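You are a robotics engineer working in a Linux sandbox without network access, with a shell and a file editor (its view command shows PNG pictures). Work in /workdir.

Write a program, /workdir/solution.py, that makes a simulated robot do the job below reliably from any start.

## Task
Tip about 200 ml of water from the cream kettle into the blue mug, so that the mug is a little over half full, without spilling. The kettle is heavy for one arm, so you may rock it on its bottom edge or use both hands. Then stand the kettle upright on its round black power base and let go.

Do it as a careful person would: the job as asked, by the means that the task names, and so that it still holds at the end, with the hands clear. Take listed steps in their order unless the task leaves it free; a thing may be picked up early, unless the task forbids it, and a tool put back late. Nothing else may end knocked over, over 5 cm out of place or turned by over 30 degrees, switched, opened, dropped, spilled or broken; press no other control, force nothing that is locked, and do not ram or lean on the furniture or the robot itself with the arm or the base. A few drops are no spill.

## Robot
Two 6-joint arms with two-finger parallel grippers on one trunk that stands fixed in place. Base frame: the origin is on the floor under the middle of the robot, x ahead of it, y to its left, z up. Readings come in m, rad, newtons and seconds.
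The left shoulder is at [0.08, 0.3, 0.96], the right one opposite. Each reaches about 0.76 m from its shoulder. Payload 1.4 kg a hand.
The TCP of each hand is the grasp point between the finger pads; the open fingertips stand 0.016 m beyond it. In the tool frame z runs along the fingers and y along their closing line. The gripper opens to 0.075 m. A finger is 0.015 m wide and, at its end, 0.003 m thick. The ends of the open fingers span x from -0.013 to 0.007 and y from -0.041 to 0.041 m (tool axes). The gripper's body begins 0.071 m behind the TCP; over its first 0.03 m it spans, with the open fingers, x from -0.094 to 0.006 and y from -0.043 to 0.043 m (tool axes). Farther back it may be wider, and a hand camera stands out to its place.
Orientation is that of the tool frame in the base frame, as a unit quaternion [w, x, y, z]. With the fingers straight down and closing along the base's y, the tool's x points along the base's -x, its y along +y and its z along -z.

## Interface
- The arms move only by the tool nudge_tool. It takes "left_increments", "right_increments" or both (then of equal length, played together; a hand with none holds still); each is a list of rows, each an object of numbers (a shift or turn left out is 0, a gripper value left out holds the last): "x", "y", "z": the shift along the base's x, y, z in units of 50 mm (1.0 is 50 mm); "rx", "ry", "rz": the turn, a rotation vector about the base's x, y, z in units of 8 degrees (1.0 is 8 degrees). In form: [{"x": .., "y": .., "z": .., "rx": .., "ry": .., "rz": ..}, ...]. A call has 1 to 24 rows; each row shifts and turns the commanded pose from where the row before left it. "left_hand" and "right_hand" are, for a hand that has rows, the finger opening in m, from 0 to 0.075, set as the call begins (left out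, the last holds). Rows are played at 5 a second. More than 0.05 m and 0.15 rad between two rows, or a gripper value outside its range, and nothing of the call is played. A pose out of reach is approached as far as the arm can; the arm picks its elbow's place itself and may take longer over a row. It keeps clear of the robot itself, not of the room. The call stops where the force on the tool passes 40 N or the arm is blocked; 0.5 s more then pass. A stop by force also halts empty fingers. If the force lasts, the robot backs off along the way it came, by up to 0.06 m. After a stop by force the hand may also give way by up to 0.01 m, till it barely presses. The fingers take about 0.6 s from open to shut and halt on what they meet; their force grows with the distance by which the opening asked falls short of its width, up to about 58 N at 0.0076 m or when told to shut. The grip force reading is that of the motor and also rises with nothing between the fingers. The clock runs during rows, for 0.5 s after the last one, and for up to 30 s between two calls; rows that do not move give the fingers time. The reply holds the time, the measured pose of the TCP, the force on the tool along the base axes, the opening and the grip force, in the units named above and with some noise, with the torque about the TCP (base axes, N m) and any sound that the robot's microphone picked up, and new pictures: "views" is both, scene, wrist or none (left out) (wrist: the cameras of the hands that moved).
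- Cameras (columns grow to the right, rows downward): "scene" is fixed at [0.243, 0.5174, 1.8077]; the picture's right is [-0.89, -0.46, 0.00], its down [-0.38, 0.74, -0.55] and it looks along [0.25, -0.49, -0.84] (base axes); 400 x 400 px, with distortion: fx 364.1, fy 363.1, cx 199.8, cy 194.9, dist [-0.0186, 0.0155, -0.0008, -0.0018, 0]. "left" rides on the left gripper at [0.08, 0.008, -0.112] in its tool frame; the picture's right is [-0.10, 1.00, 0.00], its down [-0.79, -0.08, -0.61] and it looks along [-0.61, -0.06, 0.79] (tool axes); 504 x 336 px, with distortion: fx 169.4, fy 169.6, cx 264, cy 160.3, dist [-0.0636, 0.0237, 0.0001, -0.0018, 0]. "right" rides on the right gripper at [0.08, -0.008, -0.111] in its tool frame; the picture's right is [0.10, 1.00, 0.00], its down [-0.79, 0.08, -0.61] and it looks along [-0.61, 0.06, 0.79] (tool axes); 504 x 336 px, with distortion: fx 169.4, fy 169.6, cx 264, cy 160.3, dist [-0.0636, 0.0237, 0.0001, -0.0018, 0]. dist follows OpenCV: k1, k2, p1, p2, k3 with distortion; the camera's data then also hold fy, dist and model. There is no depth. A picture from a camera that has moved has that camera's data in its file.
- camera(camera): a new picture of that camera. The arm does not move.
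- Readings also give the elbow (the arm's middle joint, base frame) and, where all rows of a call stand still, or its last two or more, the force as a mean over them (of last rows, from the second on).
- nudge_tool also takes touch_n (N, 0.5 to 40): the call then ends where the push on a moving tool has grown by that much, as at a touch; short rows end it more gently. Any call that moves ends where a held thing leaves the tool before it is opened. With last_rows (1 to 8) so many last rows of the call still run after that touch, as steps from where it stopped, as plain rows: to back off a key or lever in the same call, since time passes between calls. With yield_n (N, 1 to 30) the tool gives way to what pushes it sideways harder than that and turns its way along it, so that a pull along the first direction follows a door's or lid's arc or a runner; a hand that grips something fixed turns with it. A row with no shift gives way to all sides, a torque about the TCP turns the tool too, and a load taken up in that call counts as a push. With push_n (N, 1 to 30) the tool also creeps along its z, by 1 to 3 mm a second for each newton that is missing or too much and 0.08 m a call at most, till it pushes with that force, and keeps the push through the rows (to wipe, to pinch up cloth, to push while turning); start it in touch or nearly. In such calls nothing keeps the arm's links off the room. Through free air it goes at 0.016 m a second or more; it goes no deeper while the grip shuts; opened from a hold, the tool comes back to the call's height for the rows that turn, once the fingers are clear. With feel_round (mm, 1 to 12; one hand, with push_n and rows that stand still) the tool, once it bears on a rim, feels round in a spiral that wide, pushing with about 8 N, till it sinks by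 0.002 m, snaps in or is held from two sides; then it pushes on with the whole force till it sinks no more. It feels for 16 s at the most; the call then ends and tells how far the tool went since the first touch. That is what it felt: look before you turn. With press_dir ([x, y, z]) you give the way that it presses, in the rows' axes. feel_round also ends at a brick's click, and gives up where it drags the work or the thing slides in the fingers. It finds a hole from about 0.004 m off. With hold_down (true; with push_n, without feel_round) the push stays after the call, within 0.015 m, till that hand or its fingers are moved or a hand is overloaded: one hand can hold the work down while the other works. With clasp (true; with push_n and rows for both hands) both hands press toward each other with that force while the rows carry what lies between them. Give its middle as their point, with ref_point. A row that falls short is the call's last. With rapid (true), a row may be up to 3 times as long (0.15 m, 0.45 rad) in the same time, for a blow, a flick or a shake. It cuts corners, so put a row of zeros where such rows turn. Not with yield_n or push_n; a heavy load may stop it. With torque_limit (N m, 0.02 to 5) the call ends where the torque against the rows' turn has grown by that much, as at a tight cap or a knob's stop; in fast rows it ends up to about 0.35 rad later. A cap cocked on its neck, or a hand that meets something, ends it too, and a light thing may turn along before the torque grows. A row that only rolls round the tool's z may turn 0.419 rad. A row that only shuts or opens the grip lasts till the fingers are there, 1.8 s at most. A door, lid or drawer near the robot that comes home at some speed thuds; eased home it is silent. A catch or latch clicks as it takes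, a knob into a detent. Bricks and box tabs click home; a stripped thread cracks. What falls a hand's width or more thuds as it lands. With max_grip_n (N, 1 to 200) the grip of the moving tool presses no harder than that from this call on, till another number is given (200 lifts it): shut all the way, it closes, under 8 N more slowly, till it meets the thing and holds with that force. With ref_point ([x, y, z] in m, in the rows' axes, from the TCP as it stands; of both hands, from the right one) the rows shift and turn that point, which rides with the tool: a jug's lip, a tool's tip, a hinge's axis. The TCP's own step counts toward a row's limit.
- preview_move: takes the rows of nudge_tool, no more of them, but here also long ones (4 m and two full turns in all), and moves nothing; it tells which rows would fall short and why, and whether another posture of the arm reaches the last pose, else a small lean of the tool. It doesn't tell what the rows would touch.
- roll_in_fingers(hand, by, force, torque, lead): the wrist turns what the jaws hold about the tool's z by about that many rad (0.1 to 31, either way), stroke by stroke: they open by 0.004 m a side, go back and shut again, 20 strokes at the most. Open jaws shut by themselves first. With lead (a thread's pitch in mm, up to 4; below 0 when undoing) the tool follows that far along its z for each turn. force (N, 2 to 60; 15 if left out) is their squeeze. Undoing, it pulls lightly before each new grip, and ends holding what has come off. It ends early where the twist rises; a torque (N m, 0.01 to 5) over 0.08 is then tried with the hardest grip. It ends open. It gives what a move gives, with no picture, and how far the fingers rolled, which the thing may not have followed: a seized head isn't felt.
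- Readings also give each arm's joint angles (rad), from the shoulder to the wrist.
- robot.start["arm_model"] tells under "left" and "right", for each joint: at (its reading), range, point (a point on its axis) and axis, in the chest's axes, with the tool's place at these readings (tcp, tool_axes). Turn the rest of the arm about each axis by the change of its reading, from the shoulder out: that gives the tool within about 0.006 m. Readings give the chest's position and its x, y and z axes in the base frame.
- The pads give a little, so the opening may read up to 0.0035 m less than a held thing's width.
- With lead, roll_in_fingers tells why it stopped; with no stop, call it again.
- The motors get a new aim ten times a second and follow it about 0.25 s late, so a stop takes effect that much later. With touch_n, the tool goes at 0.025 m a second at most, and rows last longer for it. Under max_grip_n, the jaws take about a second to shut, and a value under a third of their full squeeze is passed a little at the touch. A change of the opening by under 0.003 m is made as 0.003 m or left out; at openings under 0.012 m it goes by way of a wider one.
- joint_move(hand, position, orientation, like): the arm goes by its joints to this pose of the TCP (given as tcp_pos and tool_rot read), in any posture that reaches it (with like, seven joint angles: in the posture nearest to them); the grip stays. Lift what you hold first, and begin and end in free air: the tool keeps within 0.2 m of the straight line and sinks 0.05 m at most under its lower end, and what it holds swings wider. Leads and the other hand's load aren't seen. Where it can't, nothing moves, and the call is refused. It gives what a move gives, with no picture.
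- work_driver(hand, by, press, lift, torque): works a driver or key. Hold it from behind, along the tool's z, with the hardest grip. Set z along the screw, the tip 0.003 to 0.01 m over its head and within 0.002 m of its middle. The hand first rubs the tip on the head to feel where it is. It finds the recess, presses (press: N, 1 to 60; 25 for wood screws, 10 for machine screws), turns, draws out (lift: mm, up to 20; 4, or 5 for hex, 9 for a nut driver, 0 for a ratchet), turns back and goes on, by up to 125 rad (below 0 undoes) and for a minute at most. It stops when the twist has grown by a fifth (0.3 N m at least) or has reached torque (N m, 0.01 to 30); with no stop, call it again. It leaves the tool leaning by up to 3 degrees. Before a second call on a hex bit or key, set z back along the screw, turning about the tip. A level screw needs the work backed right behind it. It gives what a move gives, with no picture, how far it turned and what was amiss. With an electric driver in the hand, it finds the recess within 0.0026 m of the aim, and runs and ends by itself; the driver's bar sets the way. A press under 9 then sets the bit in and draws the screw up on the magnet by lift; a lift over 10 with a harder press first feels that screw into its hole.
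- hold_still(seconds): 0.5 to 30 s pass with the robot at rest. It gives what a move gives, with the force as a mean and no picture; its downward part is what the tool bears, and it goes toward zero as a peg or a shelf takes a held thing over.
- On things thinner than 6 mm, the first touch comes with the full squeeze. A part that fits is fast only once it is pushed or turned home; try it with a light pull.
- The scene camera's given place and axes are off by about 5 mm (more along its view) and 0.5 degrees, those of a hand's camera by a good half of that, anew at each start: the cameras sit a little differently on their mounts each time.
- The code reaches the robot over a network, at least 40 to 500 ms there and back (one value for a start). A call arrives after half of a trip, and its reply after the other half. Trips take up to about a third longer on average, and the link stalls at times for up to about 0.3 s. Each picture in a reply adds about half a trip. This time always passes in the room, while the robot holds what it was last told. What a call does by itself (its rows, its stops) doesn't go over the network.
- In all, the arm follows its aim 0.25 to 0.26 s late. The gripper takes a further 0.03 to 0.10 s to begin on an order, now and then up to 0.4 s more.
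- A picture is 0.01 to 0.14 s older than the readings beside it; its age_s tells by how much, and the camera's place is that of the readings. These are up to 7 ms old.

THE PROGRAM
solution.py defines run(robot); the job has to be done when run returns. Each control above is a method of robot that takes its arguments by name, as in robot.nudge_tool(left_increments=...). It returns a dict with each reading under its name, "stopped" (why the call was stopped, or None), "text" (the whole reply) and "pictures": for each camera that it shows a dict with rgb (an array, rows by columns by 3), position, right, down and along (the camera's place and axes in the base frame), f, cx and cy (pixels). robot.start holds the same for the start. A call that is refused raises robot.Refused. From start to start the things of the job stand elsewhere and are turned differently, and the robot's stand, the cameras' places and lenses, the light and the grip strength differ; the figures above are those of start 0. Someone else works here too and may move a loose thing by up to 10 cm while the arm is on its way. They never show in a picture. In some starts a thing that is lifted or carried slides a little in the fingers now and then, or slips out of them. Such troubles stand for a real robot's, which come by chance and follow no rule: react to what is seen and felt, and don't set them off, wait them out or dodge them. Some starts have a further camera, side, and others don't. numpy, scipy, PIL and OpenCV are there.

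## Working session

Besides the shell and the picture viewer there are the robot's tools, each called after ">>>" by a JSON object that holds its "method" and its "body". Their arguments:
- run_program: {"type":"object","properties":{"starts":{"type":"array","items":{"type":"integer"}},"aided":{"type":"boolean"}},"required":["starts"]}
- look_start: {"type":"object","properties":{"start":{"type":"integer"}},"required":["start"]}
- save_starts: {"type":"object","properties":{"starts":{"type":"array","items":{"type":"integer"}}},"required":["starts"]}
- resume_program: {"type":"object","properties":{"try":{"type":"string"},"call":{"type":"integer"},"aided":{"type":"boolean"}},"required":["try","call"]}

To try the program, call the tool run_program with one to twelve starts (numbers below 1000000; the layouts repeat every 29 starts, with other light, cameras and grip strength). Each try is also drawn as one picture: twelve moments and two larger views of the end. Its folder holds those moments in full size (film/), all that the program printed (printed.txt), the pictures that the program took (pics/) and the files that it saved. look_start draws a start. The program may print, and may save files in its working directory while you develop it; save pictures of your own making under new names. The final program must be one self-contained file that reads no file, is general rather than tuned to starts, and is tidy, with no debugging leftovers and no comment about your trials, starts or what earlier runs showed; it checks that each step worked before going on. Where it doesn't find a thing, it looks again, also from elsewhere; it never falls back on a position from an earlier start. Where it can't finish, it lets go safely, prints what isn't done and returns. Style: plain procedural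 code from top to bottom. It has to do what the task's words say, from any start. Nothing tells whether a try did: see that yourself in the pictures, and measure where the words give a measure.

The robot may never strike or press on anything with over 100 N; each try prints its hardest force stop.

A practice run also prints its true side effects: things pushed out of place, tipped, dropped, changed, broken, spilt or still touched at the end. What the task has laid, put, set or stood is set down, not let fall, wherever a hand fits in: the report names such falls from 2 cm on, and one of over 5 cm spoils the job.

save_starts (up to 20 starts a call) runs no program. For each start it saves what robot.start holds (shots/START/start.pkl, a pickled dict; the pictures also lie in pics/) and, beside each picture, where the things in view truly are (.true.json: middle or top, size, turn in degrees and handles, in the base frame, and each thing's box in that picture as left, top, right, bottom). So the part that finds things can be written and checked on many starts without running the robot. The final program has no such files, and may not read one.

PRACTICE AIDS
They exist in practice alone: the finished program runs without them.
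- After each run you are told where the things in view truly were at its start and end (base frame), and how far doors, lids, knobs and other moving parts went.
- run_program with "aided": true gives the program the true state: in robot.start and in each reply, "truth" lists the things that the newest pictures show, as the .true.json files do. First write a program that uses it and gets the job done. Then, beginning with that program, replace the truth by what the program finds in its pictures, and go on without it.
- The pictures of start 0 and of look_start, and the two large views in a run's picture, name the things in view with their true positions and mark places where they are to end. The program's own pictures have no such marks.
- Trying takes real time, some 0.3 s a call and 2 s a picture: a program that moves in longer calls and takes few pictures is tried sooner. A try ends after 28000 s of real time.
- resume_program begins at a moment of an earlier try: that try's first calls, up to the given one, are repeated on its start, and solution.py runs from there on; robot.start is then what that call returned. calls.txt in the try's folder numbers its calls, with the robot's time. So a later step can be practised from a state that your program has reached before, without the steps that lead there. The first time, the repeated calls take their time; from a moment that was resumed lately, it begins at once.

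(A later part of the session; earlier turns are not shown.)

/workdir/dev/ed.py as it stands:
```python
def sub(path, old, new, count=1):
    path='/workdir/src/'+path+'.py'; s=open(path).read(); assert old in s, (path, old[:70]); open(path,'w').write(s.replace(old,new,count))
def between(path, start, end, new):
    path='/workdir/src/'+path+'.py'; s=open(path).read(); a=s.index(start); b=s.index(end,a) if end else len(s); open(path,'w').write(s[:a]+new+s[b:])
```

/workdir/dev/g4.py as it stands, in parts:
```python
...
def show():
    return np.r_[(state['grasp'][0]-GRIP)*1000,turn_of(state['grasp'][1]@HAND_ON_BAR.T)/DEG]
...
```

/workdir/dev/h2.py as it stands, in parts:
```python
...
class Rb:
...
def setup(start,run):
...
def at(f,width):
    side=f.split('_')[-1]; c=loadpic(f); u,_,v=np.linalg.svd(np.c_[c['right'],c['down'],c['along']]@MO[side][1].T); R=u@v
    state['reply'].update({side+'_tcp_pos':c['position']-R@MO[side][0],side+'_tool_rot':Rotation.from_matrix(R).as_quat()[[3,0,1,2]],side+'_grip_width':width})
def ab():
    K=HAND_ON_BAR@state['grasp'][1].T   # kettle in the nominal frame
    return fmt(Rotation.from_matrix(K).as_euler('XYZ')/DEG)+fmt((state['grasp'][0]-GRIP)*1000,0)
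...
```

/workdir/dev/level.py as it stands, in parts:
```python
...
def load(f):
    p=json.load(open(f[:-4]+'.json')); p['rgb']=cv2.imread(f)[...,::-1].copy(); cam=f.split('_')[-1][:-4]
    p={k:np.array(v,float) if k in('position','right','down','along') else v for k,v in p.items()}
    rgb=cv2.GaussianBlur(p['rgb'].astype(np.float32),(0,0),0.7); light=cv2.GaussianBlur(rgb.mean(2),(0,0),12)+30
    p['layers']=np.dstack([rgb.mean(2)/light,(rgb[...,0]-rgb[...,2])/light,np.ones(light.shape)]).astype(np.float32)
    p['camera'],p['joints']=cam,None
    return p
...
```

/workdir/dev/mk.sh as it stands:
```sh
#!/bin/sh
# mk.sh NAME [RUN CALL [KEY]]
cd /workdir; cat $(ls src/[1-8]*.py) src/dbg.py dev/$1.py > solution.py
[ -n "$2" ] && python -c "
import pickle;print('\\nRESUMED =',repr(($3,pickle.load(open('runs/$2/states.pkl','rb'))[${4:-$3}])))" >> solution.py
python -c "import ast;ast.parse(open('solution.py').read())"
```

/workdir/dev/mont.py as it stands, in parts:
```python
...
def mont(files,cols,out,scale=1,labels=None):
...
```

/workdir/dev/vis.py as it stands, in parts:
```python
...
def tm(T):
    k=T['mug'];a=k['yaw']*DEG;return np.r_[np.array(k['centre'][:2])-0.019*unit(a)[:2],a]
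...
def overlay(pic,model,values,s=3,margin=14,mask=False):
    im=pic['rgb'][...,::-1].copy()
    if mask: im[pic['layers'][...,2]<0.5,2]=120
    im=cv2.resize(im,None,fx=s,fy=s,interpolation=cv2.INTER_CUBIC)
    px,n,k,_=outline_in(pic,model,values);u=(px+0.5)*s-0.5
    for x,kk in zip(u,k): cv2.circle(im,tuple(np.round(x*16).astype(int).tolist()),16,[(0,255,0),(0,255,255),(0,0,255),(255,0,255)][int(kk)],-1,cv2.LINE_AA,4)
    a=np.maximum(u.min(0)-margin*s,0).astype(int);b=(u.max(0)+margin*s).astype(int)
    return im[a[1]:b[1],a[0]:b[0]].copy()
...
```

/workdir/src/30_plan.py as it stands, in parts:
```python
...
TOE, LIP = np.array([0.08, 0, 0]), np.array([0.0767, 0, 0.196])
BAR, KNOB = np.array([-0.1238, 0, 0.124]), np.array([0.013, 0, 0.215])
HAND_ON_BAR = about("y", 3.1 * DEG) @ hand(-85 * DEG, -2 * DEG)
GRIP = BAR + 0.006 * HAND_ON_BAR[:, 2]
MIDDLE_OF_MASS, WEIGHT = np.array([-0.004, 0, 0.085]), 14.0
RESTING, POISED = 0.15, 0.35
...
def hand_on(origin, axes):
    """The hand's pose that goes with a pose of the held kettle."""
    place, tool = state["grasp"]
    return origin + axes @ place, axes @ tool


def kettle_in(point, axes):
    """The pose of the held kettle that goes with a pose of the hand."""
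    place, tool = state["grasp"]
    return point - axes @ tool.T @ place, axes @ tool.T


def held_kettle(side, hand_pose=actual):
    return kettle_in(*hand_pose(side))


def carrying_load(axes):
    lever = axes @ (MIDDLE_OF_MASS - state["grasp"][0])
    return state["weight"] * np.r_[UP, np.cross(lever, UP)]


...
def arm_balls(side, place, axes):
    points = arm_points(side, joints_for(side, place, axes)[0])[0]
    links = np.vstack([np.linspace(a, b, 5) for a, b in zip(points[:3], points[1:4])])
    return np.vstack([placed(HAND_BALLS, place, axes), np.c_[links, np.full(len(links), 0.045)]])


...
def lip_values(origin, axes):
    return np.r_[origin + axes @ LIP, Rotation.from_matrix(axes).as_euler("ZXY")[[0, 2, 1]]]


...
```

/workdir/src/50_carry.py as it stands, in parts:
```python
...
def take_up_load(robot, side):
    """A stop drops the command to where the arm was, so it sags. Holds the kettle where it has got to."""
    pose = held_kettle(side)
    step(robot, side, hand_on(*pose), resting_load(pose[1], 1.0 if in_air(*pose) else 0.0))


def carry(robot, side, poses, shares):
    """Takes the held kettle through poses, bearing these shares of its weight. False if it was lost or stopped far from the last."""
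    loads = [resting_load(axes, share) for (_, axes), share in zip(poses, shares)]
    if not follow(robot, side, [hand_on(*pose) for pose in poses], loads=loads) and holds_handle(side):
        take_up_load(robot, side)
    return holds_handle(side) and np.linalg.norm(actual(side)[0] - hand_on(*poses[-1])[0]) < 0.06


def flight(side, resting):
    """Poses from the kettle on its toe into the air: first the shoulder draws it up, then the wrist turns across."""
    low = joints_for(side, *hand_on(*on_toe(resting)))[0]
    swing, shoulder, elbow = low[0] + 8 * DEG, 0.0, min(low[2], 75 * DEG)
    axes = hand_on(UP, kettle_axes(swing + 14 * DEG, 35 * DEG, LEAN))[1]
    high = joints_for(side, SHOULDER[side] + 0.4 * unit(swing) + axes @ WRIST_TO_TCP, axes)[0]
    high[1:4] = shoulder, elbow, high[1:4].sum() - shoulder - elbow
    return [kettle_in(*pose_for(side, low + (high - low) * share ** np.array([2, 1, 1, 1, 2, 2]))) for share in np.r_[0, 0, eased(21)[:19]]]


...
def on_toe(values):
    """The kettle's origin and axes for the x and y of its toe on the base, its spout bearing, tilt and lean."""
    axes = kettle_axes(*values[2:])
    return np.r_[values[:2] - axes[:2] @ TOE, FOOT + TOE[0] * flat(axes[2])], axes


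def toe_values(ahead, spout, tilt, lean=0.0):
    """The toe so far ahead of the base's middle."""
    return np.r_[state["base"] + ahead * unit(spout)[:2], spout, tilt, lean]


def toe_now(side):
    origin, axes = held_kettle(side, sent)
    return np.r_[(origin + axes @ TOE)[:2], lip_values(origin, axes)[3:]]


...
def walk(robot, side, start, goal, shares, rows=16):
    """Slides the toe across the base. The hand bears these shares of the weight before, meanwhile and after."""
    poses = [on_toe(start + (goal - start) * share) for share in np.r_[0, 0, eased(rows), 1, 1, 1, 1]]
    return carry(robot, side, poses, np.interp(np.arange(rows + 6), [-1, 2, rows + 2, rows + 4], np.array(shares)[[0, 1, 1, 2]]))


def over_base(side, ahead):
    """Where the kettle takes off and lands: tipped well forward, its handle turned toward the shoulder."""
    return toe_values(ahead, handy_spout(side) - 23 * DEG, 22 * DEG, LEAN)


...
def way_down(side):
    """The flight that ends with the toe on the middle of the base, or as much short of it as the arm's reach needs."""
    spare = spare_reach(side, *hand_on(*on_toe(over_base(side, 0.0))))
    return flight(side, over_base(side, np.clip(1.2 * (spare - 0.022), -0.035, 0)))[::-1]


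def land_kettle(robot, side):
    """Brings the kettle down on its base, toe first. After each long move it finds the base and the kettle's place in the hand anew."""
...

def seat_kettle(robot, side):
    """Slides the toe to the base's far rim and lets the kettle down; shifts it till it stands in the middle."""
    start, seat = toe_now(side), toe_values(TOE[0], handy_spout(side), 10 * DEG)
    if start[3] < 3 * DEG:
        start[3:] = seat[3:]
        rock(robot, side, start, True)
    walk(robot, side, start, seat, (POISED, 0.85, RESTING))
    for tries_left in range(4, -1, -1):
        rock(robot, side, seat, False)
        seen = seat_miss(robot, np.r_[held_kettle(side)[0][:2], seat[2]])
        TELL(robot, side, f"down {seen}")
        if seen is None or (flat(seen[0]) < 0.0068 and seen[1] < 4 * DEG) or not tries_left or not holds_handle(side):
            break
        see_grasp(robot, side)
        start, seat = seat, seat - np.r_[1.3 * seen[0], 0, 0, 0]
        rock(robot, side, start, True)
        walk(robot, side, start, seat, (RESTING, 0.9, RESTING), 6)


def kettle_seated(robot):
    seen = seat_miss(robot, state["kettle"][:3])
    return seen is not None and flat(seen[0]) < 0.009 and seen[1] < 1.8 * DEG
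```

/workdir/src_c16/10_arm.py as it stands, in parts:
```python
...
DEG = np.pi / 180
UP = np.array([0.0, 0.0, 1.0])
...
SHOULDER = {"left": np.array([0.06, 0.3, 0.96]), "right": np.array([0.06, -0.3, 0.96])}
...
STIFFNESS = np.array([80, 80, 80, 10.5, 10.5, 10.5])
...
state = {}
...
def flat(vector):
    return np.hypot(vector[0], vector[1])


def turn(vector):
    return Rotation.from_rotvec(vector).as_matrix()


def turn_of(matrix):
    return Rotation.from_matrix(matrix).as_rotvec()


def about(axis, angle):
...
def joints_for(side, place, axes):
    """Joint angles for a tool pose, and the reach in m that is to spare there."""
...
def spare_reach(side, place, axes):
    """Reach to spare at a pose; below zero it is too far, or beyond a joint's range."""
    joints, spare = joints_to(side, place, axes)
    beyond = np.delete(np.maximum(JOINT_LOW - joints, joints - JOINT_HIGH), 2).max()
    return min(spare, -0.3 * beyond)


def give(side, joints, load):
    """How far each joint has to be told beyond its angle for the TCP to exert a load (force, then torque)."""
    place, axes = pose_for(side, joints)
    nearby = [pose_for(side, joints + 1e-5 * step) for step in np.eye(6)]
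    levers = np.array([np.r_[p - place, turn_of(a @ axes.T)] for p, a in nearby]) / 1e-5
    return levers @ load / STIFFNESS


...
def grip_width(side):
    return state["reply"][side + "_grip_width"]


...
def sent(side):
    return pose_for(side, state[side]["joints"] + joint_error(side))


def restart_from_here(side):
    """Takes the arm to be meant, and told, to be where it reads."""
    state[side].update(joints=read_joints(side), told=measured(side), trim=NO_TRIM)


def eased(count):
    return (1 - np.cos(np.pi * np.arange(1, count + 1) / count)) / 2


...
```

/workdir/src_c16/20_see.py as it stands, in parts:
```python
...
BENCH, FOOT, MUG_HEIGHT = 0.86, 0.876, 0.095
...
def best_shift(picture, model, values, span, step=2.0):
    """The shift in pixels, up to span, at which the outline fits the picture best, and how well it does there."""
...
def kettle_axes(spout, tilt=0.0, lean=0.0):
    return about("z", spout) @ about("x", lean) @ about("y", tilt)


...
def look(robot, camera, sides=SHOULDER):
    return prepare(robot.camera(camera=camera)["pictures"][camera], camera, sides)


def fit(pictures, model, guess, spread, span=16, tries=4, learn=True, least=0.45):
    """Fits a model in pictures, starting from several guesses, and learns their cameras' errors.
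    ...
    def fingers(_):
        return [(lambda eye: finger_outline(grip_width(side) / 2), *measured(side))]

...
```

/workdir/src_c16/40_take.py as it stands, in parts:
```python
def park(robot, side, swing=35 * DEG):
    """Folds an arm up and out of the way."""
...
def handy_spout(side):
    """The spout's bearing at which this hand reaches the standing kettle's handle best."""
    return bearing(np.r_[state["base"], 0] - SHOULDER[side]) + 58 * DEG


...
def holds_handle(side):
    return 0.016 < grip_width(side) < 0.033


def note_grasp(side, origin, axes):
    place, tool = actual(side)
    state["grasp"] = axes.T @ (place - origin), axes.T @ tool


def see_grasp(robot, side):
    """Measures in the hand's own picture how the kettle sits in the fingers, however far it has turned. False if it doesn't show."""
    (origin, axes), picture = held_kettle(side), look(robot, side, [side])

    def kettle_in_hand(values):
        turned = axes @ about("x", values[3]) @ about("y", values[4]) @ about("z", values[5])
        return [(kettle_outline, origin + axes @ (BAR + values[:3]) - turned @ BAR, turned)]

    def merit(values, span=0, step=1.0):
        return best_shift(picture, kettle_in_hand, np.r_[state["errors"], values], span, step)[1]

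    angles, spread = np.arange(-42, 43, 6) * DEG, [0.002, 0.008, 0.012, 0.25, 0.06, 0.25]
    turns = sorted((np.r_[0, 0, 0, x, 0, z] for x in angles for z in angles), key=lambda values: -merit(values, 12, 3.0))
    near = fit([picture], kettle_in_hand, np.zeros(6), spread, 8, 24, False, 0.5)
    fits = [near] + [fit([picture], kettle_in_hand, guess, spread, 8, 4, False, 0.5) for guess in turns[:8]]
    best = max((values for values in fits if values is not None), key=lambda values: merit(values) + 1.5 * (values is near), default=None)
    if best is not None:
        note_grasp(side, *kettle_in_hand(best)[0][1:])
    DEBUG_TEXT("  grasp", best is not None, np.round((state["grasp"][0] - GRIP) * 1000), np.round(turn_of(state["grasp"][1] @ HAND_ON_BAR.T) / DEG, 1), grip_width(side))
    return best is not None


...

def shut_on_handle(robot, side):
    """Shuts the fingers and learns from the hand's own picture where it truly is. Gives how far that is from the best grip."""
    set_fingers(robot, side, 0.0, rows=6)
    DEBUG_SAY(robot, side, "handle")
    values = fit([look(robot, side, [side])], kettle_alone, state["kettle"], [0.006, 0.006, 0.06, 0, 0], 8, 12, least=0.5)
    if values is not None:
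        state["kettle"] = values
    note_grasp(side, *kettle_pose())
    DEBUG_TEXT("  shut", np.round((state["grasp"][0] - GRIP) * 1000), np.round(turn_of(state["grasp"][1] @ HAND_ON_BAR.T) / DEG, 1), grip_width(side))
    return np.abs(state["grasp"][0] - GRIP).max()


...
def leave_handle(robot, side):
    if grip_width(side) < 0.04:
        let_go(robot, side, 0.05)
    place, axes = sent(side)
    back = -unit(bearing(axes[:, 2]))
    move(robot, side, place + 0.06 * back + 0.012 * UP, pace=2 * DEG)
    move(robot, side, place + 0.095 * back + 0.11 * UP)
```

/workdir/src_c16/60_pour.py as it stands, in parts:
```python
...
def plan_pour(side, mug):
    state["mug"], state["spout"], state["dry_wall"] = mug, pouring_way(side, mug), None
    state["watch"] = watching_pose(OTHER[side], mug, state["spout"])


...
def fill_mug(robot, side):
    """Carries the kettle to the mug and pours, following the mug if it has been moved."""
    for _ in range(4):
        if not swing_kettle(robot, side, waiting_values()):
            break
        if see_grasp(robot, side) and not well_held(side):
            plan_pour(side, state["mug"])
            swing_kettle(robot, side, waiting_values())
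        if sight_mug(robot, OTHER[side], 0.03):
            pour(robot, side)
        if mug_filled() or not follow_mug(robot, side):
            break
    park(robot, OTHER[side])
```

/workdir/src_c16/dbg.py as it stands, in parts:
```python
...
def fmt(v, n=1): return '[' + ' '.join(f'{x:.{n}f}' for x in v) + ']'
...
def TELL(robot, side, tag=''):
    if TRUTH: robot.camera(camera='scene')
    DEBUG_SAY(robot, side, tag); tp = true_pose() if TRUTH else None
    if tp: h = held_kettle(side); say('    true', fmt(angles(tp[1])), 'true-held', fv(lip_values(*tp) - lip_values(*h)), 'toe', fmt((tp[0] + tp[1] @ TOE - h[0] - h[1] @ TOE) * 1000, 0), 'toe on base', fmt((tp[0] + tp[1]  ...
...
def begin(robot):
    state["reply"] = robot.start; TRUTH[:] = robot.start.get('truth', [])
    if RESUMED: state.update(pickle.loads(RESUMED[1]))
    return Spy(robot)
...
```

>>> {"method": "resume_program", "body": {"try": "078_start232", "call": 75, "aided": true}}

```text
start 232: the program ran to its end; ended at 194 s after 9 calls; force stops 0; side effects: kettle is still touched; picture: runs/083_start232/film.png
truly, at the start (base frame, m): kettle middle [0.794, 0.139, 0.974], turned -45.0 degrees; mug middle [0.434, -0.067, 0.907], turned -178.0 degrees; kettle base middle [0.772, 0.161, 0.871], turned -45.0 degrees; ukulele middle [0.779, -0.339, 0.894], turned -137.0 degrees; cleaning sponge middle [0.587, 0.064, 0.875]; tap head middle [0.585, 0.585, 1.009], turned to 0.0 degrees (shut 0.0, open 85.0); ukulele a string middle [0.757, -0.342, 0.929], slid to -0.0 (shut 0.0, open 0.003); ukulele e string middle [0.765, -0.334, 0.929], slid to -0.0 (shut 0.0, open 0.003); ukulele c string middle [0.774, -0.326, 0.929], slid to -0.0 (shut 0.0, open 0.003); ukulele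 g string middle [0.782, -0.318, 0.929], slid to -0.0 (shut 0.0, open 0.003); plug middle [0.511, 0.68, 0.886], turned -45.0 degrees; kettle switch middle [0.743, 0.054, 0.898], turned to 0.0 degrees (shut 0.0, open 14.0); picks drawer middle [0.748, -0.171, 0.66], slid to 0.0 (shut 0.0, open 0.35); bench tuner middle [0.82, -0.17, 0.87], turned -45.0 degrees; kettle lid middle [0.775, 0.159, 1.075], turned to -0.0 degrees (shut 0.0, open 82.0)
truly, at the end (base frame, m): kettle middle [0.445, 0.155, 1.282], turned 178.0 degrees; mug middle [0.434, -0.067, 0.907], turned -178.0 degrees; kettle base middle [0.772, 0.161, 0.871], turned -45.0 degrees; kettle lid middle [0.525, 0.141, 1.348], turned to -0.0 degrees (shut 0.0, open 82.0)
truly, parts that move: tap head turns from 0 (shut) to 85 (open) degrees: 0 at the start, 0 to 0 on the way, 0 at the end; ukulele a string slides from 0 (shut) to 3 (open) mm: -0 at the start, -0 to -0 on the way, -0 at the end; ukulele e string slides from 0 (shut) to 3 (open) mm: -0 at the start, -0 to -0 on the way, -0 at the end; ukulele c string slides from 0 (shut) to 3 (open) mm: -0 at the start, -0 to -0 on the way, -0 at the end; ukulele g string slides from 0 (shut) to 3 (open) mm: -0 at the start, -0 to -0 on the way, -0 at the end; kettle switch turns from 0 (shut) to 14 (open) degrees: 0 at the start, 0 to 0 on the way, 0 at the end; picks drawer slides from 0 (shut) to 350 (open) mm: 0 at the start, 0 to 0 on the way, 0 at the end; kettle lid turns from 0 (shut) to 82 (open) degrees: -0 at the start, -0 to -0 on the way, -0 at the end
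start t178.1 true [25.6 19.6 0.2] nominal [26.0 19.5 -0.5] slide [9 -4 5] xyz [0.8 0.0 -0.2] w 0.0221 F [0.5, 0.8, -11.6] z 1.061
leaned t181.7 true [13.5 16.6 1.6] nominal [23.9 20.0 -10.2] slide [15 1 22] xyz [14.2 -3.4 -5.8] w 0.0251 F [-0.7, 0.3, -4.1] z 1.068
up t187.2 true [-5.6 35.6 5.0] nominal [16.3 31.0 -9.8] slide [11 2 23] xyz [24.7 3.0 -11.2] w 0.0224 F [1.7, -0.5, -14.1] z 1.367
later t193.3 true [-5.6 35.4 5.0] nominal [16.4 30.8 -9.8] slide [11 2 23] xyz [24.7 3.0 -11.4] w 0.0224 F [0.7, -0.1, -14.6] z 1.367
```

```bash
cd /workdir && cat > dev/h5.py <<'EOF'
exec(open('/workdir/dev/rep.py').read())
np.set_printoptions(precision=0, suppress=True, linewidth=170)
state.update(errors=np.zeros(48), grasp=(GRIP, HAND_ON_BAR), weight=WEIGHT); side='left'
def cyl(b,m): return np.hypot(np.maximum(np.hypot(b[:,0]-m[0],b[:,1]-m[1])-0.04,0),np.maximum(b[:,2]-BENCH-0.095,0))-b[:,3]
for s in (26,10,20,18,23,15,27,17):
    T=load(s)[1]; state['base']=np.array(T['kettle base']['centre'][:2]); mug=tm(T); row=[]
    for LEAN,tilt,turn_ in ((0,22,23),(-9,22,23),(-9,26,23),(-9,28,23),(-7,26,23)):
        LEAN*=DEG
        def over_base(side,ahead): return toe_values(ahead,handy_spout(side)-turn_*DEG,tilt*DEG,LEAN)
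        up=flight(side,over_base(side,-0.05)); dn=way_down(side)
        G=np.array([cyl(arm_balls(side,*hand_on(*p)),mug) for p in up+dn]); k,b=np.unravel_index(G.argmin(),G.shape)
        j=joints_for(side,*hand_on(*up[0]))[0]; tq=give(side,j,carrying_load(up[0][1]))*STIFFNESS
        row.append(f"| {G.min()*1000:3.0f} p{k} b{b} sp{spare_reach(side,*hand_on(*on_toe(over_base(side,0))))*1000:.0f} tq{tq[1]:.1f}")
    p=hand_on(np.r_[state['base'],FOOT],kettle_axes(handy_spout(side)))
    print(s,f'grasp {cyl(arm_balls(side,*p),mug).min()*1000:.0f}',*row)
EOF
python dev/h5.py
```

```text
26 grasp 37 |  15 p0 b4 sp52 tq-8.9 |  -1 p0 b4 sp78 tq-8.7 |  14 p0 b4 sp62 tq-8.8 |  21 p0 b4 sp54 tq-8.8 |  17 p0 b4 sp57 tq-8.8
10 grasp 37 |  26 p0 b4 sp36 tq-9.1 |   8 p0 b4 sp61 tq-8.9 |  23 p0 b4 sp45 tq-9.0 |  30 p0 b4 sp37 tq-9.0 |  27 p0 b4 sp41 tq-9.0
20 grasp 37 |  28 p0 b4 sp36 tq-9.1 |   9 p0 b4 sp61 tq-8.9 |  23 p0 b4 sp45 tq-9.0 |  30 p0 b4 sp37 tq-9.0 |  27 p0 b4 sp41 tq-9.0
18 grasp 41 |  41 p0 b4 sp52 tq-8.9 |  23 p0 b4 sp78 tq-8.7 |  37 p0 b4 sp62 tq-8.8 |  44 p0 b4 sp54 tq-8.8 |  40 p0 b4 sp57 tq-8.8
23 grasp 47 |  24 p0 b4 sp17 tq-9.4 |  19 p0 b4 sp42 tq-9.2 |  33 p0 b4 sp26 tq-9.3 |  41 p0 b4 sp18 tq-9.3 |  34 p0 b4 sp21 tq-9.3
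15 grasp 46 |  45 p0 b4 sp52 tq-8.9 |  31 p0 b4 sp78 tq-8.7 |  45 p0 b4 sp62 tq-8.8 |  52 p0 b4 sp54 tq-8.8 |  48 p0 b4 sp57 tq-8.8
27 grasp 47 |  40 p0 b4 sp17 tq-9.4 |  30 p0 b4 sp42 tq-9.2 |  44 p0 b4 sp26 tq-9.3 |  52 p0 b4 sp18 tq-9.3 |  46 p0 b4 sp21 tq-9.3
17 grasp 52 |  34 p0 b4 sp17 tq-9.4 |  36 p0 b4 sp42 tq-9.2 |  49 p0 b4 sp26 tq-9.3 |  55 p0 b4 sp18 tq-9.3 |  48 p0 b4 sp21 tq-9.3
```

```bash
cd /workdir && sed -i 's/handy_spout(side) - 23 \* DEG, 22 \* DEG, LEAN)/handy_spout(side) - 23 * DEG, 27 * DEG, LEAN)/' src/50_carry.py && ls runs/081_start232/pics/*.png runs/083_start232/pics/*.png && cat > dev/h6.py <<'EOF'
exec(open('/workdir/dev/h2.py').read().split("if __name__")[0])
fs=setup(232,'078'); st=pickle.loads(pickle.load(open('/workdir/runs/078_start232/states.pkl','rb'))[75]); state['errors']=st['errors']
ims=[]
for f,g in ((D+'108_left',(0,0.008,0.02,48,3,-55)),(glob.glob('/workdir/runs/081_start232/pics/*left.png')[-1][:-4],(0,0.008,0.02,40.5,3.3,-49.5)),(glob.glob('/workdir/runs/083_start232/pics/*left.png')[-1][:-4],(0,0,0.02,24.7,3,-11.4))):
    at(f,0.0228); state['grasp']=GRIP,HAND_ON_BAR; (origin,axes),picture=held_kettle('left'),look(Rb(f),'left',['left'])
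    def kih(values):
        turned = axes @ about("x", values[3]) @ about("y", values[4]) @ about("z", values[5])
        return [(kettle_outline, origin + axes @ (BAR + values[:3]) - turned @ BAR, turned)]
    v=np.array(g)*[1,1,1,DEG,DEG,DEG]; K=kih(np.r_[0,0,0,v[3:]])[0][2]; v[:3]=-axes.T@K@v[:3]
    ims.append(overlay(picture,kih,np.r_[state['errors'],v],2,400)[:672,:1008])
    r=fit([picture],kih,v,[0.002,0.008,0.012,0.25,0.06,0.25],8,4,False,0.5); a=LAST['fit']; print(r is not None,a[2][48:51]*1000,a[2][51:]/DEG,a[4],a[5],best_shift(picture,kih,a[2],0,1.0)[1])
    ims.append(overlay(picture,kih,a[2],2,400)[:672,:1008])
mont(ims,2,'/workdir/view/a.png',0.7)
EOF
python dev/h6.py
```

```text
runs/081_start232/pics/100_left.png
runs/081_start232/pics/102_scene.png
runs/081_start232/pics/105_scene.png
runs/081_start232/pics/108_scene.png
runs/081_start232/pics/110_scene.png
runs/081_start232/pics/112_scene.png
runs/081_start232/pics/114_scene.png
runs/081_start232/pics/115_left.png
runs/083_start232/pics/101_left.png
runs/083_start232/pics/103_scene.png
runs/083_start232/pics/105_scene.png
runs/083_start232/pics/107_scene.png
runs/083_start232/pics/109_scene.png
runs/083_start232/pics/110_left.png
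False [ -7.7668  13.1946 -15.5201] [ 46.497    3.8589 -51.9924] [0.3223] [0.4321] 0.27289514765143363
True [ -0.7551   5.0523 -12.4598] [ 41.0672   4.4297 -49.1019] [0.6562] [0.494] 4.1261349156498905
True [-2.66    3.3974 -6.387 ] [23.7534  2.8422 -9.1949] [0.7042] [0.4301] 5.368130104988815
```

View /workdir/view/a.png

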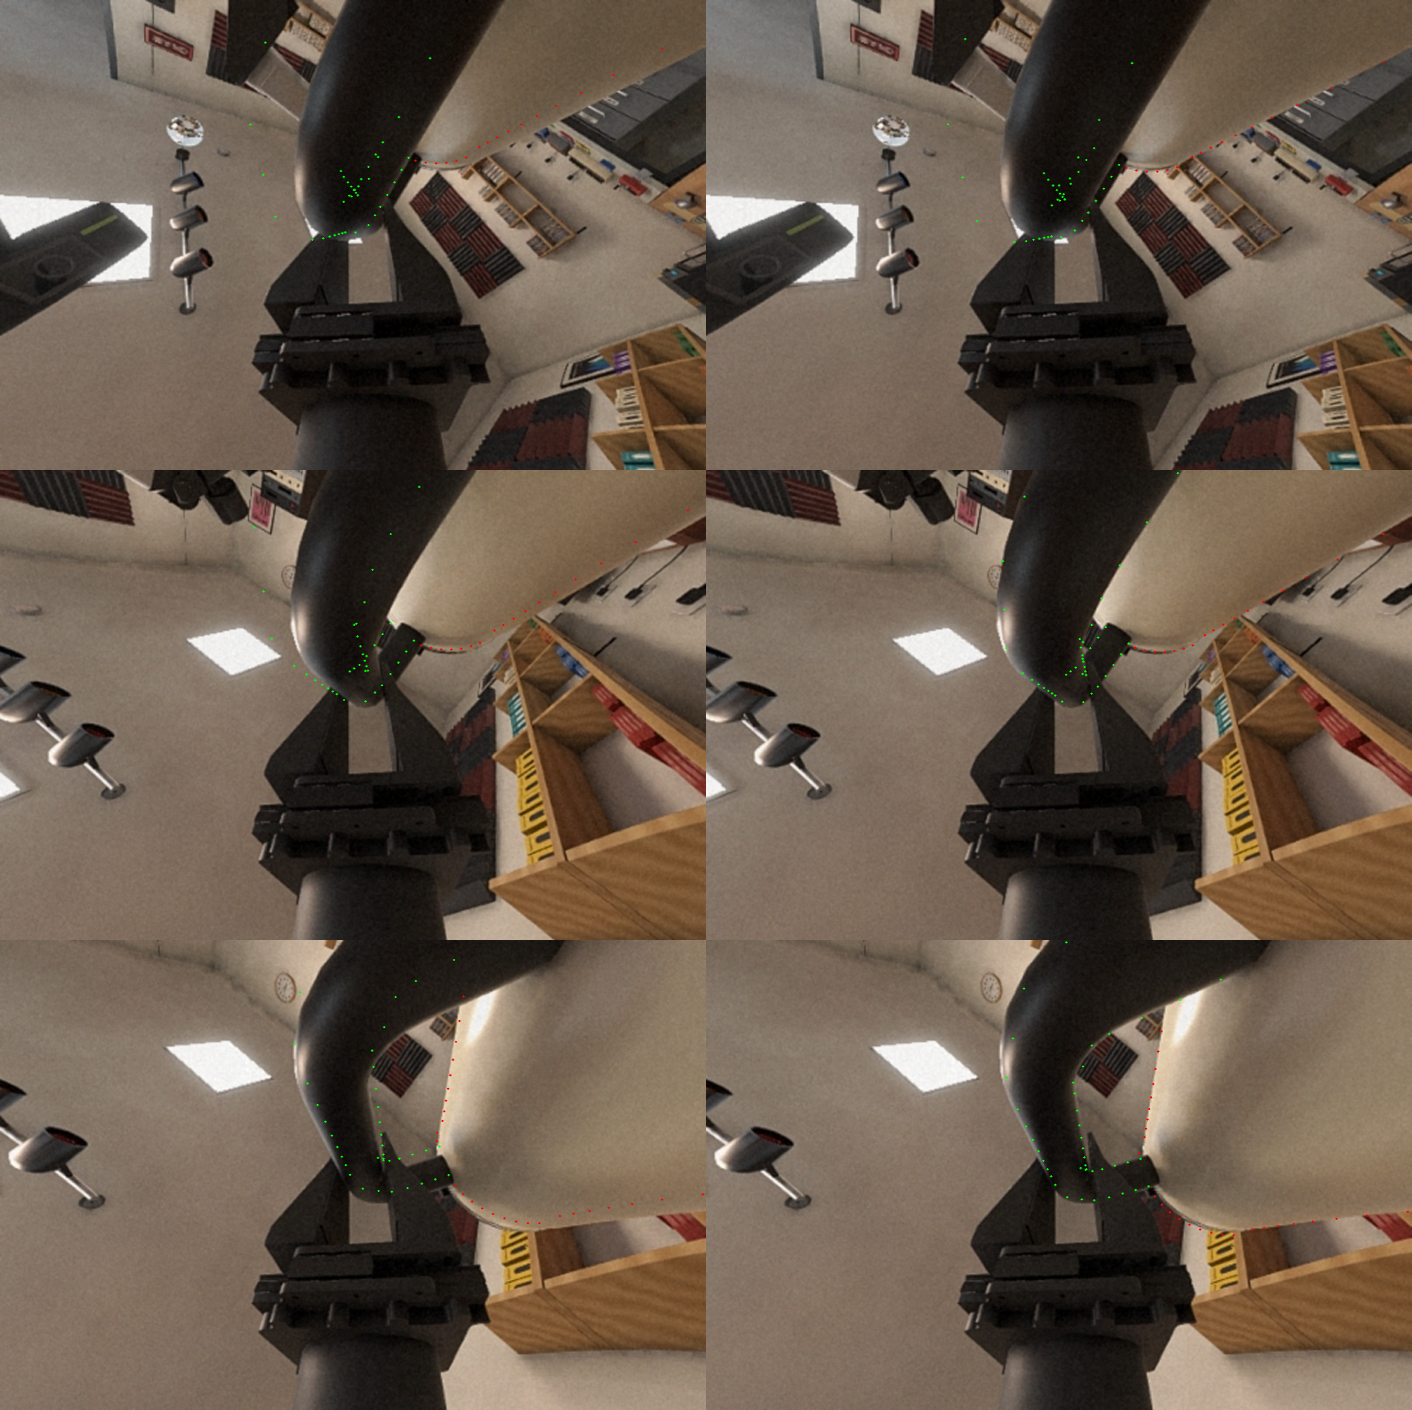

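```bash
cd /workdir && cat > /tmp/p.py <<'EOF'
exec(open('dev/ed.py').read())
between('40_take','def see_grasp(','def shut_on_handle(','''def held_in_picture(picture, origin, axes):
    """The kettle's origin and axes if it was held in this pose and may since have slid or turned far. None if it doesn't show."""
    def kettle_in_hand(values):
        turned = axes @ about("x", values[3]) @ about("y", values[4]) @ about("z", values[5])
        return [(kettle_outline, origin + axes @ (BAR + values[:3]) - turned @ BAR, turned)]

    def merit(values, span=0, step=1.0):
        return best_shift(picture, kettle_in_hand, np.r_[state["errors"], values], span, step)[1]

    angles = np.arange(-42, 61, 6) * DEG
    spread = [0.002 if picture["camera"] in SHOULDER else 0.008, 0.008, 0.012, 0.25, 0.06, 0.25]
    turns = sorted((np.r_[0, 0, 0, x, 0, -z] for x in angles for z in angles), key=lambda values: -merit(values, 12, 3.0))
    near = fit([picture], kettle_in_hand, np.zeros(6), spread, 8, 24, False, 0.5)
    fits = [near] + [fit([picture], kettle_in_hand, guess, spread, 8, 4, False, 0.5) for guess in turns[:8]]
    best = max((values for values in fits if values is not None), key=lambda values: merit(values) + 1.5 * (values is near), default=None)
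    return None if best is None else kettle_in_hand(best)[0][1:]


def see_grasp(robot, side):
    """Measures how the kettle sits in the fingers, by the hand's own camera or else a fixed one. False if none shows it."""
    for camera in [side] + state["fixed"]:
        pose = held_in_picture(look(robot, camera, [side] if camera == side else SHOULDER), *held_kettle(side))
        if pose is not None:
            note_grasp(side, *pose)
            break
    DEBUG_TEXT("  grasp", camera, pose is not None, np.round((state["grasp"][0] - GRIP) * 1000), np.round(grasp_turn() / DEG, 1), grip_width(side))
    return pose is not None


def grasp_turn():
    return turn_of(state["grasp"][1] @ HAND_ON_BAR.T)


def well_held(side):
    """Whether the handle has neither slid nor turned in the fingers."""
    slide = (state["grasp"][0] - GRIP)[1:].max()
    return holds_handle(side) and grip_width(side) < 0.0243 and slide < 0.011 and flat(grasp_turn()) < 8 * DEG


''')
sub('50_carry','def carry(robot, side, poses, shares):','def carry(robot, side, poses, shares, **options):')
sub('50_carry','for pose in poses], loads=loads) and holds_handle','for pose in poses], loads=loads, **options) and holds_handle')
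sub('50_carry','def flight(side, resting):','''def hanging(tilt):
    """The kettle's tilt and lean for carrying it at this tilt. The hand keeps its attitude if the kettle has turned in it."""
    return lip_values(UP, kettle_axes(0, tilt, LEAN) @ HAND_ON_BAR @ state["grasp"][1].T)[4:]


def flight(side, resting):''')
sub('50_carry','kettle_axes(swing + 14 * DEG, 35 * DEG, LEAN))','kettle_axes(swing + 14 * DEG, *hanging(35 * DEG)))')
sub('50_carry','handy_spout(side) - 23 * DEG, 27 * DEG, LEAN)','handy_spout(side) - 23 * DEG, *hanging(27 * DEG))')
sub('50_carry','def seat_kettle(robot, side):','''def square_grasp(robot, side):
    """With the kettle on its toe, where its weight keeps it from leaning, eases the grip and turns the hand square to the handle."""
    start = toe_now(side)
    walk(robot, side, start, np.r_[start[:3], min(start[3], 32 * DEG), start[4]], [POISED] * 3, 8)
    state["grasp"] = np.r_[GRIP[:2], state["grasp"][0][2]], HAND_ON_BAR
    (place, axes), (goal, goal_axes) = sent(side), hand_on(*on_toe(np.r_[start[:2], handy_spout(side) - 10 * DEG, 20 * DEG, 0]))
    spin = turn_of(goal_axes @ axes.T)
    poses = [kettle_in(place + (goal - place) * share, turn(spin * share) @ axes) for share in np.r_[0, 0, eased(18), 1, 1]]
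    TELL(robot, side, "lowered")
    carry(robot, side, poses, [RESTING] * len(poses), max_grip_n=15)
    carry(robot, side, poses[-1:] * 4, [POISED] * 4, max_grip_n=200)
    see_grasp(robot, side)
    TELL(robot, side, "squared")


def seat_kettle(robot, side):''')
sub('50_carry','''    start, seat = toe_now(side), toe_values(''','''    if flat(grasp_turn()) > 14 * DEG and toe_now(side)[3] > 15 * DEG:
        square_grasp(robot, side)
    start, seat = toe_now(side), toe_values(''')
sub('60_pour','''            plan_pour(side, state["mug"])
            swing_kettle''','''            if np.linalg.norm(grasp_turn()) > 45 * DEG:
                break
            plan_pour(side, state["mug"])
            swing_kettle''')
sub('60_pour','following the mug if it has been moved."""','following the mug if it has been moved. Stops if the kettle has swung far round."""')
EOF
python /tmp/p.py; cat > dev/h7.py <<'EOF'
exec(open('/workdir/dev/h2.py').read().split("if __name__")[0])
fs=setup(232,'078'); st=pickle.loads(pickle.load(open('/workdir/runs/078_start232/states.pkl','rb'))[75]); state.update(errors=st['errors'],fixed=['scene','side'])
DEBUG_TEXT=print; ims=[]
for l,r,sc,sd in (('108_left','112_right','110_scene','111_side'),('221_left','010_right','222_scene','111_side')):
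    at(D+l,0.0228); at(D+r,0.0); state['grasp']=GRIP,HAND_ON_BAR; t=time.time(); print(see_grasp(Rb(D+l,D+sc,D+sd),'left'),ab(),time.time()-t)
    p=look(Rb(D+sc),'scene'); ims.append(overlay(p,lambda v:[(kettle_outline,*held_kettle('left'))],state['errors'],3,30,True))
G=state['grasp']
mont(ims,2,'/workdir/view/a.png',1)
def cyl(b,m): return np.hypot(np.maximum(np.hypot(b[:,0]-m[0],b[:,1]-m[1])-0.04,0),np.maximum(b[:,2]-BENCH-0.095,0))-b[:,3]
state['errors']=np.zeros(48); side='left'
def gr(a,b,dz): K=about('x',a*DEG)@about('z',b*DEG); return BAR+[0,0,dz]+K.T@(GRIP-BAR),K.T@HAND_ON_BAR
for s in (26,10,23,17,1):
    T=load(s)[1]; state['base']=np.array(T['kettle base']['centre'][:2]); mug=tm(T)
    for g in ((0,0,0),(10,0,0),(24,-11,.015),(24,-22,.015),(48,-55,.018)):
        state['grasp']=gr(*g); dn=way_down(side); end=np.r_[(dn[-1][0]+dn[-1][1]@TOE)[:2],lip_values(*dn[-1])[3:]]
        f=lambda H:f"{min(cyl(arm_balls(side,*h),mug).min() for h in H)*1000:.0f}/{min(spare_reach(side,*h) for h in H)*1000:.0f}"
        out=[f'land {f([hand_on(*p) for p in dn])} {fmt(end[3:]/DEG,0)}']
        if g[0]==0:
            o=np.r_[state['base'],FOOT]; a=toe_values(0.08,handy_spout(side),9*DEG); b=over_base(side,-0.05); out.append('walk '+f([hand_on(*on_toe(a+(b-a)*x)) for x in np.linspace(0,1,12)]))
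        if g[0]>14:
            low=np.r_[end[:3],min(end[3],32*DEG),end[4]]; h0=hand_on(*on_toe(low)); out.append('low '+f([h0])); state['grasp']=np.r_[GRIP[:2],state['grasp'][0][2]],HAND_ON_BAR
            end=np.r_[end[:2],handy_spout(side)-10*DEG,20*DEG,0]; h1=hand_on(*on_toe(end)); sp=turn_of(h1[1]@h0[1].T)
            out.append('sq '+f([(h0[0]+(h1[0]-h0[0])*x,turn(sp*x)@h0[1]) for x in np.linspace(0,1,8)]))
        seat=toe_values(0.08,handy_spout(side),10*DEG); out.append('seat '+f([hand_on(*on_toe(end+(seat-end)*x)) for x in np.linspace(0,1,12)]))
        print(s,g,*out)
EOF
time python dev/h7.py
```

```text
  grasp scene True [ 0. 10. 25.] [-41.6 -23.5  49.8] 0.0228
True [46.1 2.2 -53.7][0 10 25] 15.416921615600586
  grasp left True [-2.  6. 20.] [-42.1 -23.7  46.7] 0.0228
True [46.8 3.4 -51.0][-2 6 20] 9.842798471450806
26 (0, 0, 0) land 49/58 [27 -9] walk 13/53 seat 41/51
26 (10, 0, 0) land 45/56 [27 -0] seat 35/56
26 (24, -11, 0.015) land 67/58 [29 7] low 67/58 sq 47/58 seat 47/45
26 (24, -22, 0.015) land 60/72 [30 2] low 60/80 sq 47/58 seat 47/45
26 (48, -55, 0.018) land 124/47 [45 -3] low 56/99 sq 49/56 seat 51/43
10 (0, 0, 0) land 64/41 [27 -9] walk 27/37 seat 62/34
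10 (10, 0, 0) land 66/40 [27 -0] seat 37/40
10 (24, -11, 0.015) land 93/42 [29 7] low 93/42 sq 71/42 seat 71/28
10 (24, -22, 0.015) land 85/64 [30 2] low 85/64 sq 71/42 seat 71/28
10 (48, -55, 0.018) land 124/31 [45 -3] low 56/82 sq 56/39 seat 75/27
23 (0, 0, 0) land 74/22 [27 -9] walk 30/17 seat 57/15
23 (10, 0, 0) land 57/22 [27 -0] seat 51/22
23 (24, -11, 0.015) land 66/22 [29 7] low 66/22 sq 49/22 seat 49/9
23 (24, -22, 0.015) land 60/45 [30 2] low 60/45 sq 49/23 seat 49/9
23 (48, -55, 0.018) land 110/21 [45 -3] low 56/72 sq 38/30 seat 46/7
17 (0, 0, 0) land 85/22 [27 -9] walk 38/17 seat 58/15
17 (10, 0, 0) land 62/22 [27 -0] seat 50/22
17 (24, -11, 0.015) land 59/22 [29 7] low 59/22 sq 47/22 seat 47/9
17 (24, -22, 0.015) land 55/45 [30 2] low 55/45 sq 47/23 seat 47/9
17 (48, -55, 0.018) land 98/21 [45 -3] low 49/72 sq 32/30 seat 44/7
1 (0, 0, 0) land 251/53 [27 -9] walk 202/49 seat 211/46
1 (10, 0, 0) land 221/52 [27 -0] seat 204/52
1 (24, -11, 0.015) land 193/54 [29 7] low 193/54 sq 190/54 seat 190/40
1 (24, -22, 0.015) land 191/72 [30 2] low 191/76 sq 190/54 seat 190/40
1 (48, -55, 0.018) land 216/42 [45 -3] low 173/94 sq 169/51 seat 193/39
real	0m28.308s
user	0m36.625s
sys	0m0.274s
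```

View /workdir/view/a.png

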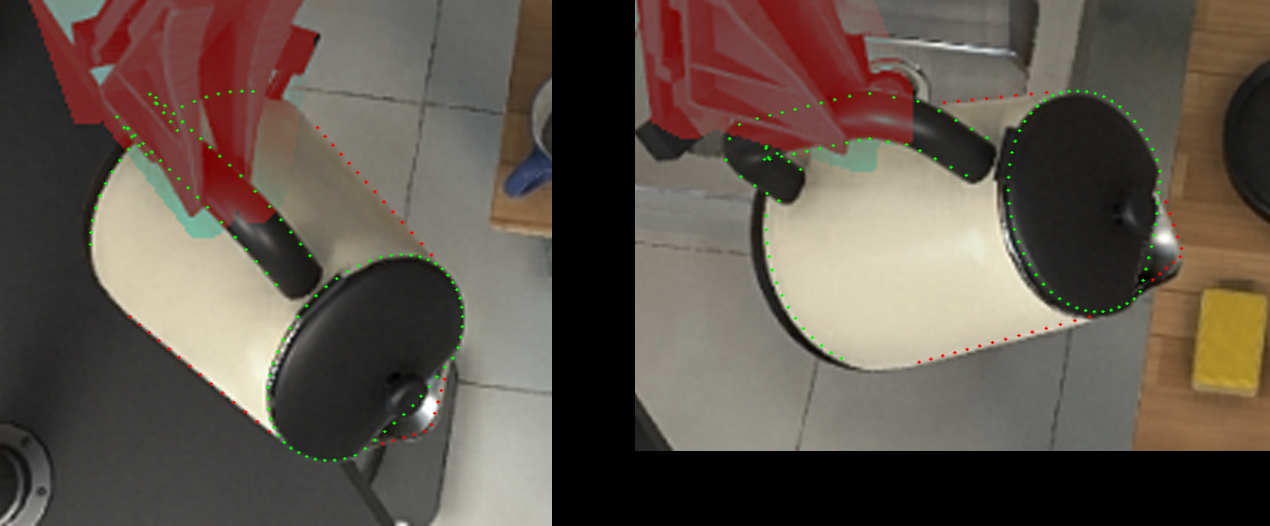

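```bash
cd /workdir && cat > dev/e72.py <<'EOF'

say = DEBUG_TEXT = print
def DEBUG_FIT(*a): pass
def run(robot):
    robot = begin(robot); side = 'left'; state['reply'] = robot.start
    for s in SHOULDER: restart_from_here(s)
    take_up_load(robot, side); TELL(robot, side, 'resumed')
    fill_mug(robot, side); TELL(robot, side, 'filled'); land_kettle(robot, side)
    if holds_handle(side): seat_kettle(robot, side)
    leave_handle(robot, side); park(robot, side); print(kettle_seated(robot), state['level'], state['level_seen'])
EOF
sh dev/mk.sh e72 078_start232 76
```

```text
(no output)
```

>>> {"method": "resume_program", "body": {"try": "078_start232", "call": 76, "aided": true}}

```text
start 232: the program ran to its end; ended at 389 s after 141 calls; force stops 0; side effects: none; picture: runs/084_start232/film.png
truly, at the start (base frame, m): kettle middle [0.794, 0.139, 0.974], turned -45.0 degrees; mug middle [0.434, -0.067, 0.907], turned -178.0 degrees; kettle base middle [0.772, 0.161, 0.871], turned -45.0 degrees; ukulele middle [0.779, -0.339, 0.894], turned -137.0 degrees; cleaning sponge middle [0.587, 0.064, 0.875]; tap head middle [0.585, 0.585, 1.009], turned to 0.0 degrees (shut 0.0, open 85.0); ukulele a string middle [0.757, -0.342, 0.929], slid to -0.0 (shut 0.0, open 0.003); ukulele e string middle [0.765, -0.334, 0.929], slid to -0.0 (shut 0.0, open 0.003); ukulele c string middle [0.774, -0.326, 0.929], slid to -0.0 (shut 0.0, open 0.003); ukulele g string middle [0.782, -0.318, 0.929], slid to -0.0 (shut 0.0, open 0.003); plug middle [0.511, 0.68, 0.886], turned -45.0 degrees; kettle switch middle [0.743, 0.054, 0.898], turned to 0.0 degrees (shut 0.0, open 14.0); picks drawer middle [0.748, -0.171, 0.66], slid to 0.0 (shut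 0.0, open 0.35); bench tuner middle [0.82, -0.17, 0.87], turned -45.0 degrees; kettle lid middle [0.775, 0.159, 1.075], turned to -0.0 degrees (shut 0.0, open 82.0)
truly, at the end (base frame, m): kettle middle [0.752, 0.134, 0.974], turned -136.0 degrees; mug middle [0.434, -0.067, 0.907], turned -178.0 degrees; kettle base middle [0.771, 0.16, 0.871], turned -46.0 degrees; tap head middle [0.585, 0.585, 1.009], turned to 0.0 degrees (shut 0.0, open 85.0); plug middle [0.511, 0.68, 0.886], turned -45.0 degrees; room light switch rocker middle [0.414, 0.838, 1.243], turned to 7.0 degrees (shut -7.0, open 7.0)
truly, parts that move: tap head turns from 0 (shut) to 85 (open) degrees: 0 at the start, 0 to 0 on the way, 0 at the end; ukulele a string slides from 0 (shut) to 3 (open) mm: -0 at the start, -0 to -0 on the way, -0 at the end; ukulele e string slides from 0 (shut) to 3 (open) mm: -0 at the start, -0 to -0 on the way, -0 at the end; ukulele c string slides from 0 (shut) to 3 (open) mm: -0 at the start, -0 to -0 on the way, -0 at the end; ukulele g string slides from 0 (shut) to 3 (open) mm: -0 at the start, -0 to -0 on the way, -0 at the end; kettle switch turns from 0 (shut) to 14 (open) degrees: 0 at the start, 0 to 0 on the way, 0 at the end; picks drawer slides from 0 (shut) to 350 (open) mm: 0 at the start, 0 to 0 on the way, 0 at the end; kettle lid turns from 0 (shut) to 82 (open) degrees: -0 at the start, -0 to -0 on the way, -0 at the end
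s0.03 g12 w22.4 true[-14 0 175]
pour #121 t66.0 seen65.7 lip[-12 -0 168] lev-1.0:0.05 s0.03 g12 w22.4 true[-11 -0 170]
pour #125 t68.0 seen67.0 lip[-11 0 164] lev-1.0:0.06 s0.01 g12 w22.4 true[-10 0 164]
pour #129 t70.0 seen69.1 lip[-9 -0 158] lev-1.0:0.06 s0.03 g12 w22.4 true[-10 1 158]
pour #133 t72.0 seen70.8 lip[-13 1 150] lev-1.0:0.05 s0.01 g12 w22.4 true[-12 2 150]
pour #137 t74.0 seen72.5 lip[-11 2 142] lev-1.0:0.06 s0.11 g12 w22.4 true[-11 3 144]
pour #141 t75.3 seen72.9 lip[-9 2 140] lev15.0:0.14 s0.07 g12 w22.4 true[-10 2 142]
pour #145 t76.6 seen74.5 lip[-13 -0 137] lev20.5:0.10 s0.13 g12 w22.4 true[-13 3 137]
pour #149 t77.9 seen75.8 lip[-11 2 131] lev27.5:0.15 s0.17 g12 w22.4 true[-12 1 132]
pour #153 t79.2 seen77.1 lip[-12 3 130] lev38.0:0.15 s0.14 g12 w22.4 true[-13 2 130]
pour #157 t80.5 seen77.7 lip[-11 1 130] lev47.5:0.16 s0.13 g12 w22.4 true[-13 0 131]
pour #161 t80.5 seen77.5 lip[-11 1 127] lev55.0:0.18 s0.05 g12 w22.4 true[-11 0 126]
pour #165 t81.1 seen78.2 lip[-12 -1 130] lev58.5:0.19 s0.01 g12 w22.4 true[-15 2 133]
pour #177 t0.0 seen37.7 lip[-7 -1 331] lev61.0:0.27 s0.01 g12 w22.4 true[-16 -8 320]
filled #179 t293 e[-3 2 21] r[-3 -7 -0] w22.4 lag69 F[1 0 -14] K[0.333 -0.015] y154 t37 B[0.770 0.160] y-46
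    true [-27.2 37.1 1.3] true-held [-22 -9 -10][-4.5 -0.6 1.4] toe [-15 2 -12] toe on base [-310 -353 147]
  grasp left True [4. 2. 9.] [-12.4  -0.9   9.1] 0.0224
  grasp left True [3. 2. 9.] [-16.4  -2.2   8.1] 0.0224
  grasp left True [3. 3. 8.] [-18.7  -3.6   8.3] 0.0224
landed #200 t331 e[4 -0 1] r[1 -1 0] w22.4 lag57 F[1 -0 -2] K[0.754 0.145] y-158 t29 B[0.770 0.160] y-46
    true [20.4 29.0 3.4] true-held [-13 -15 -7][-3.2 0.5 -0.3] toe [-15 -11 -6] toe on base [-2 -1 -3]
lowered #202 t344 e[3 -0 -0] r[1 -1 0] w22.4 lag57 F[0 0 -4] K[0.754 0.145] y-158 t29 B[0.770 0.160] y-46
    true [20.5 28.8 3.5] true-held [12 -61 -15][-18.9 3.4 12.9] toe [-33 -9 -12] toe on base [-1 -1 -3]
  grasp left True [ 3.  5. 10.] [-13.6  -0.8   8.2] 0.0224
squared #206 t351 e[4 5 4] r[1 -3 1] w22.4 lag61 F[7 -1 -5] K[0.741 0.128] y-153 t22 B[0.771 0.160] y-46
    true [23.5 20.8 8.3] true-held [-10 -11 -10][-3.2 1.9 -1.2] toe [-14 -13 -8] toe on base [-2 -0 -0]
down (array([ 0.002, -0.004]), np.float64(0.010871481414278832)) #210 t369 e[2 -4 0] r[0 -0 -0] w22.4 lag11 F[2 0 3] K[0.775 0.156] y-136 t0 B[0.771 0.160] y-46
    true [44.2 -0.1 0.1] true-held [-6 -8 -2][-3.2 0.5 -0.0] toe [-7 -10 -2] toe on base [80 -5 0]
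True 0.06100000000000005 True
```

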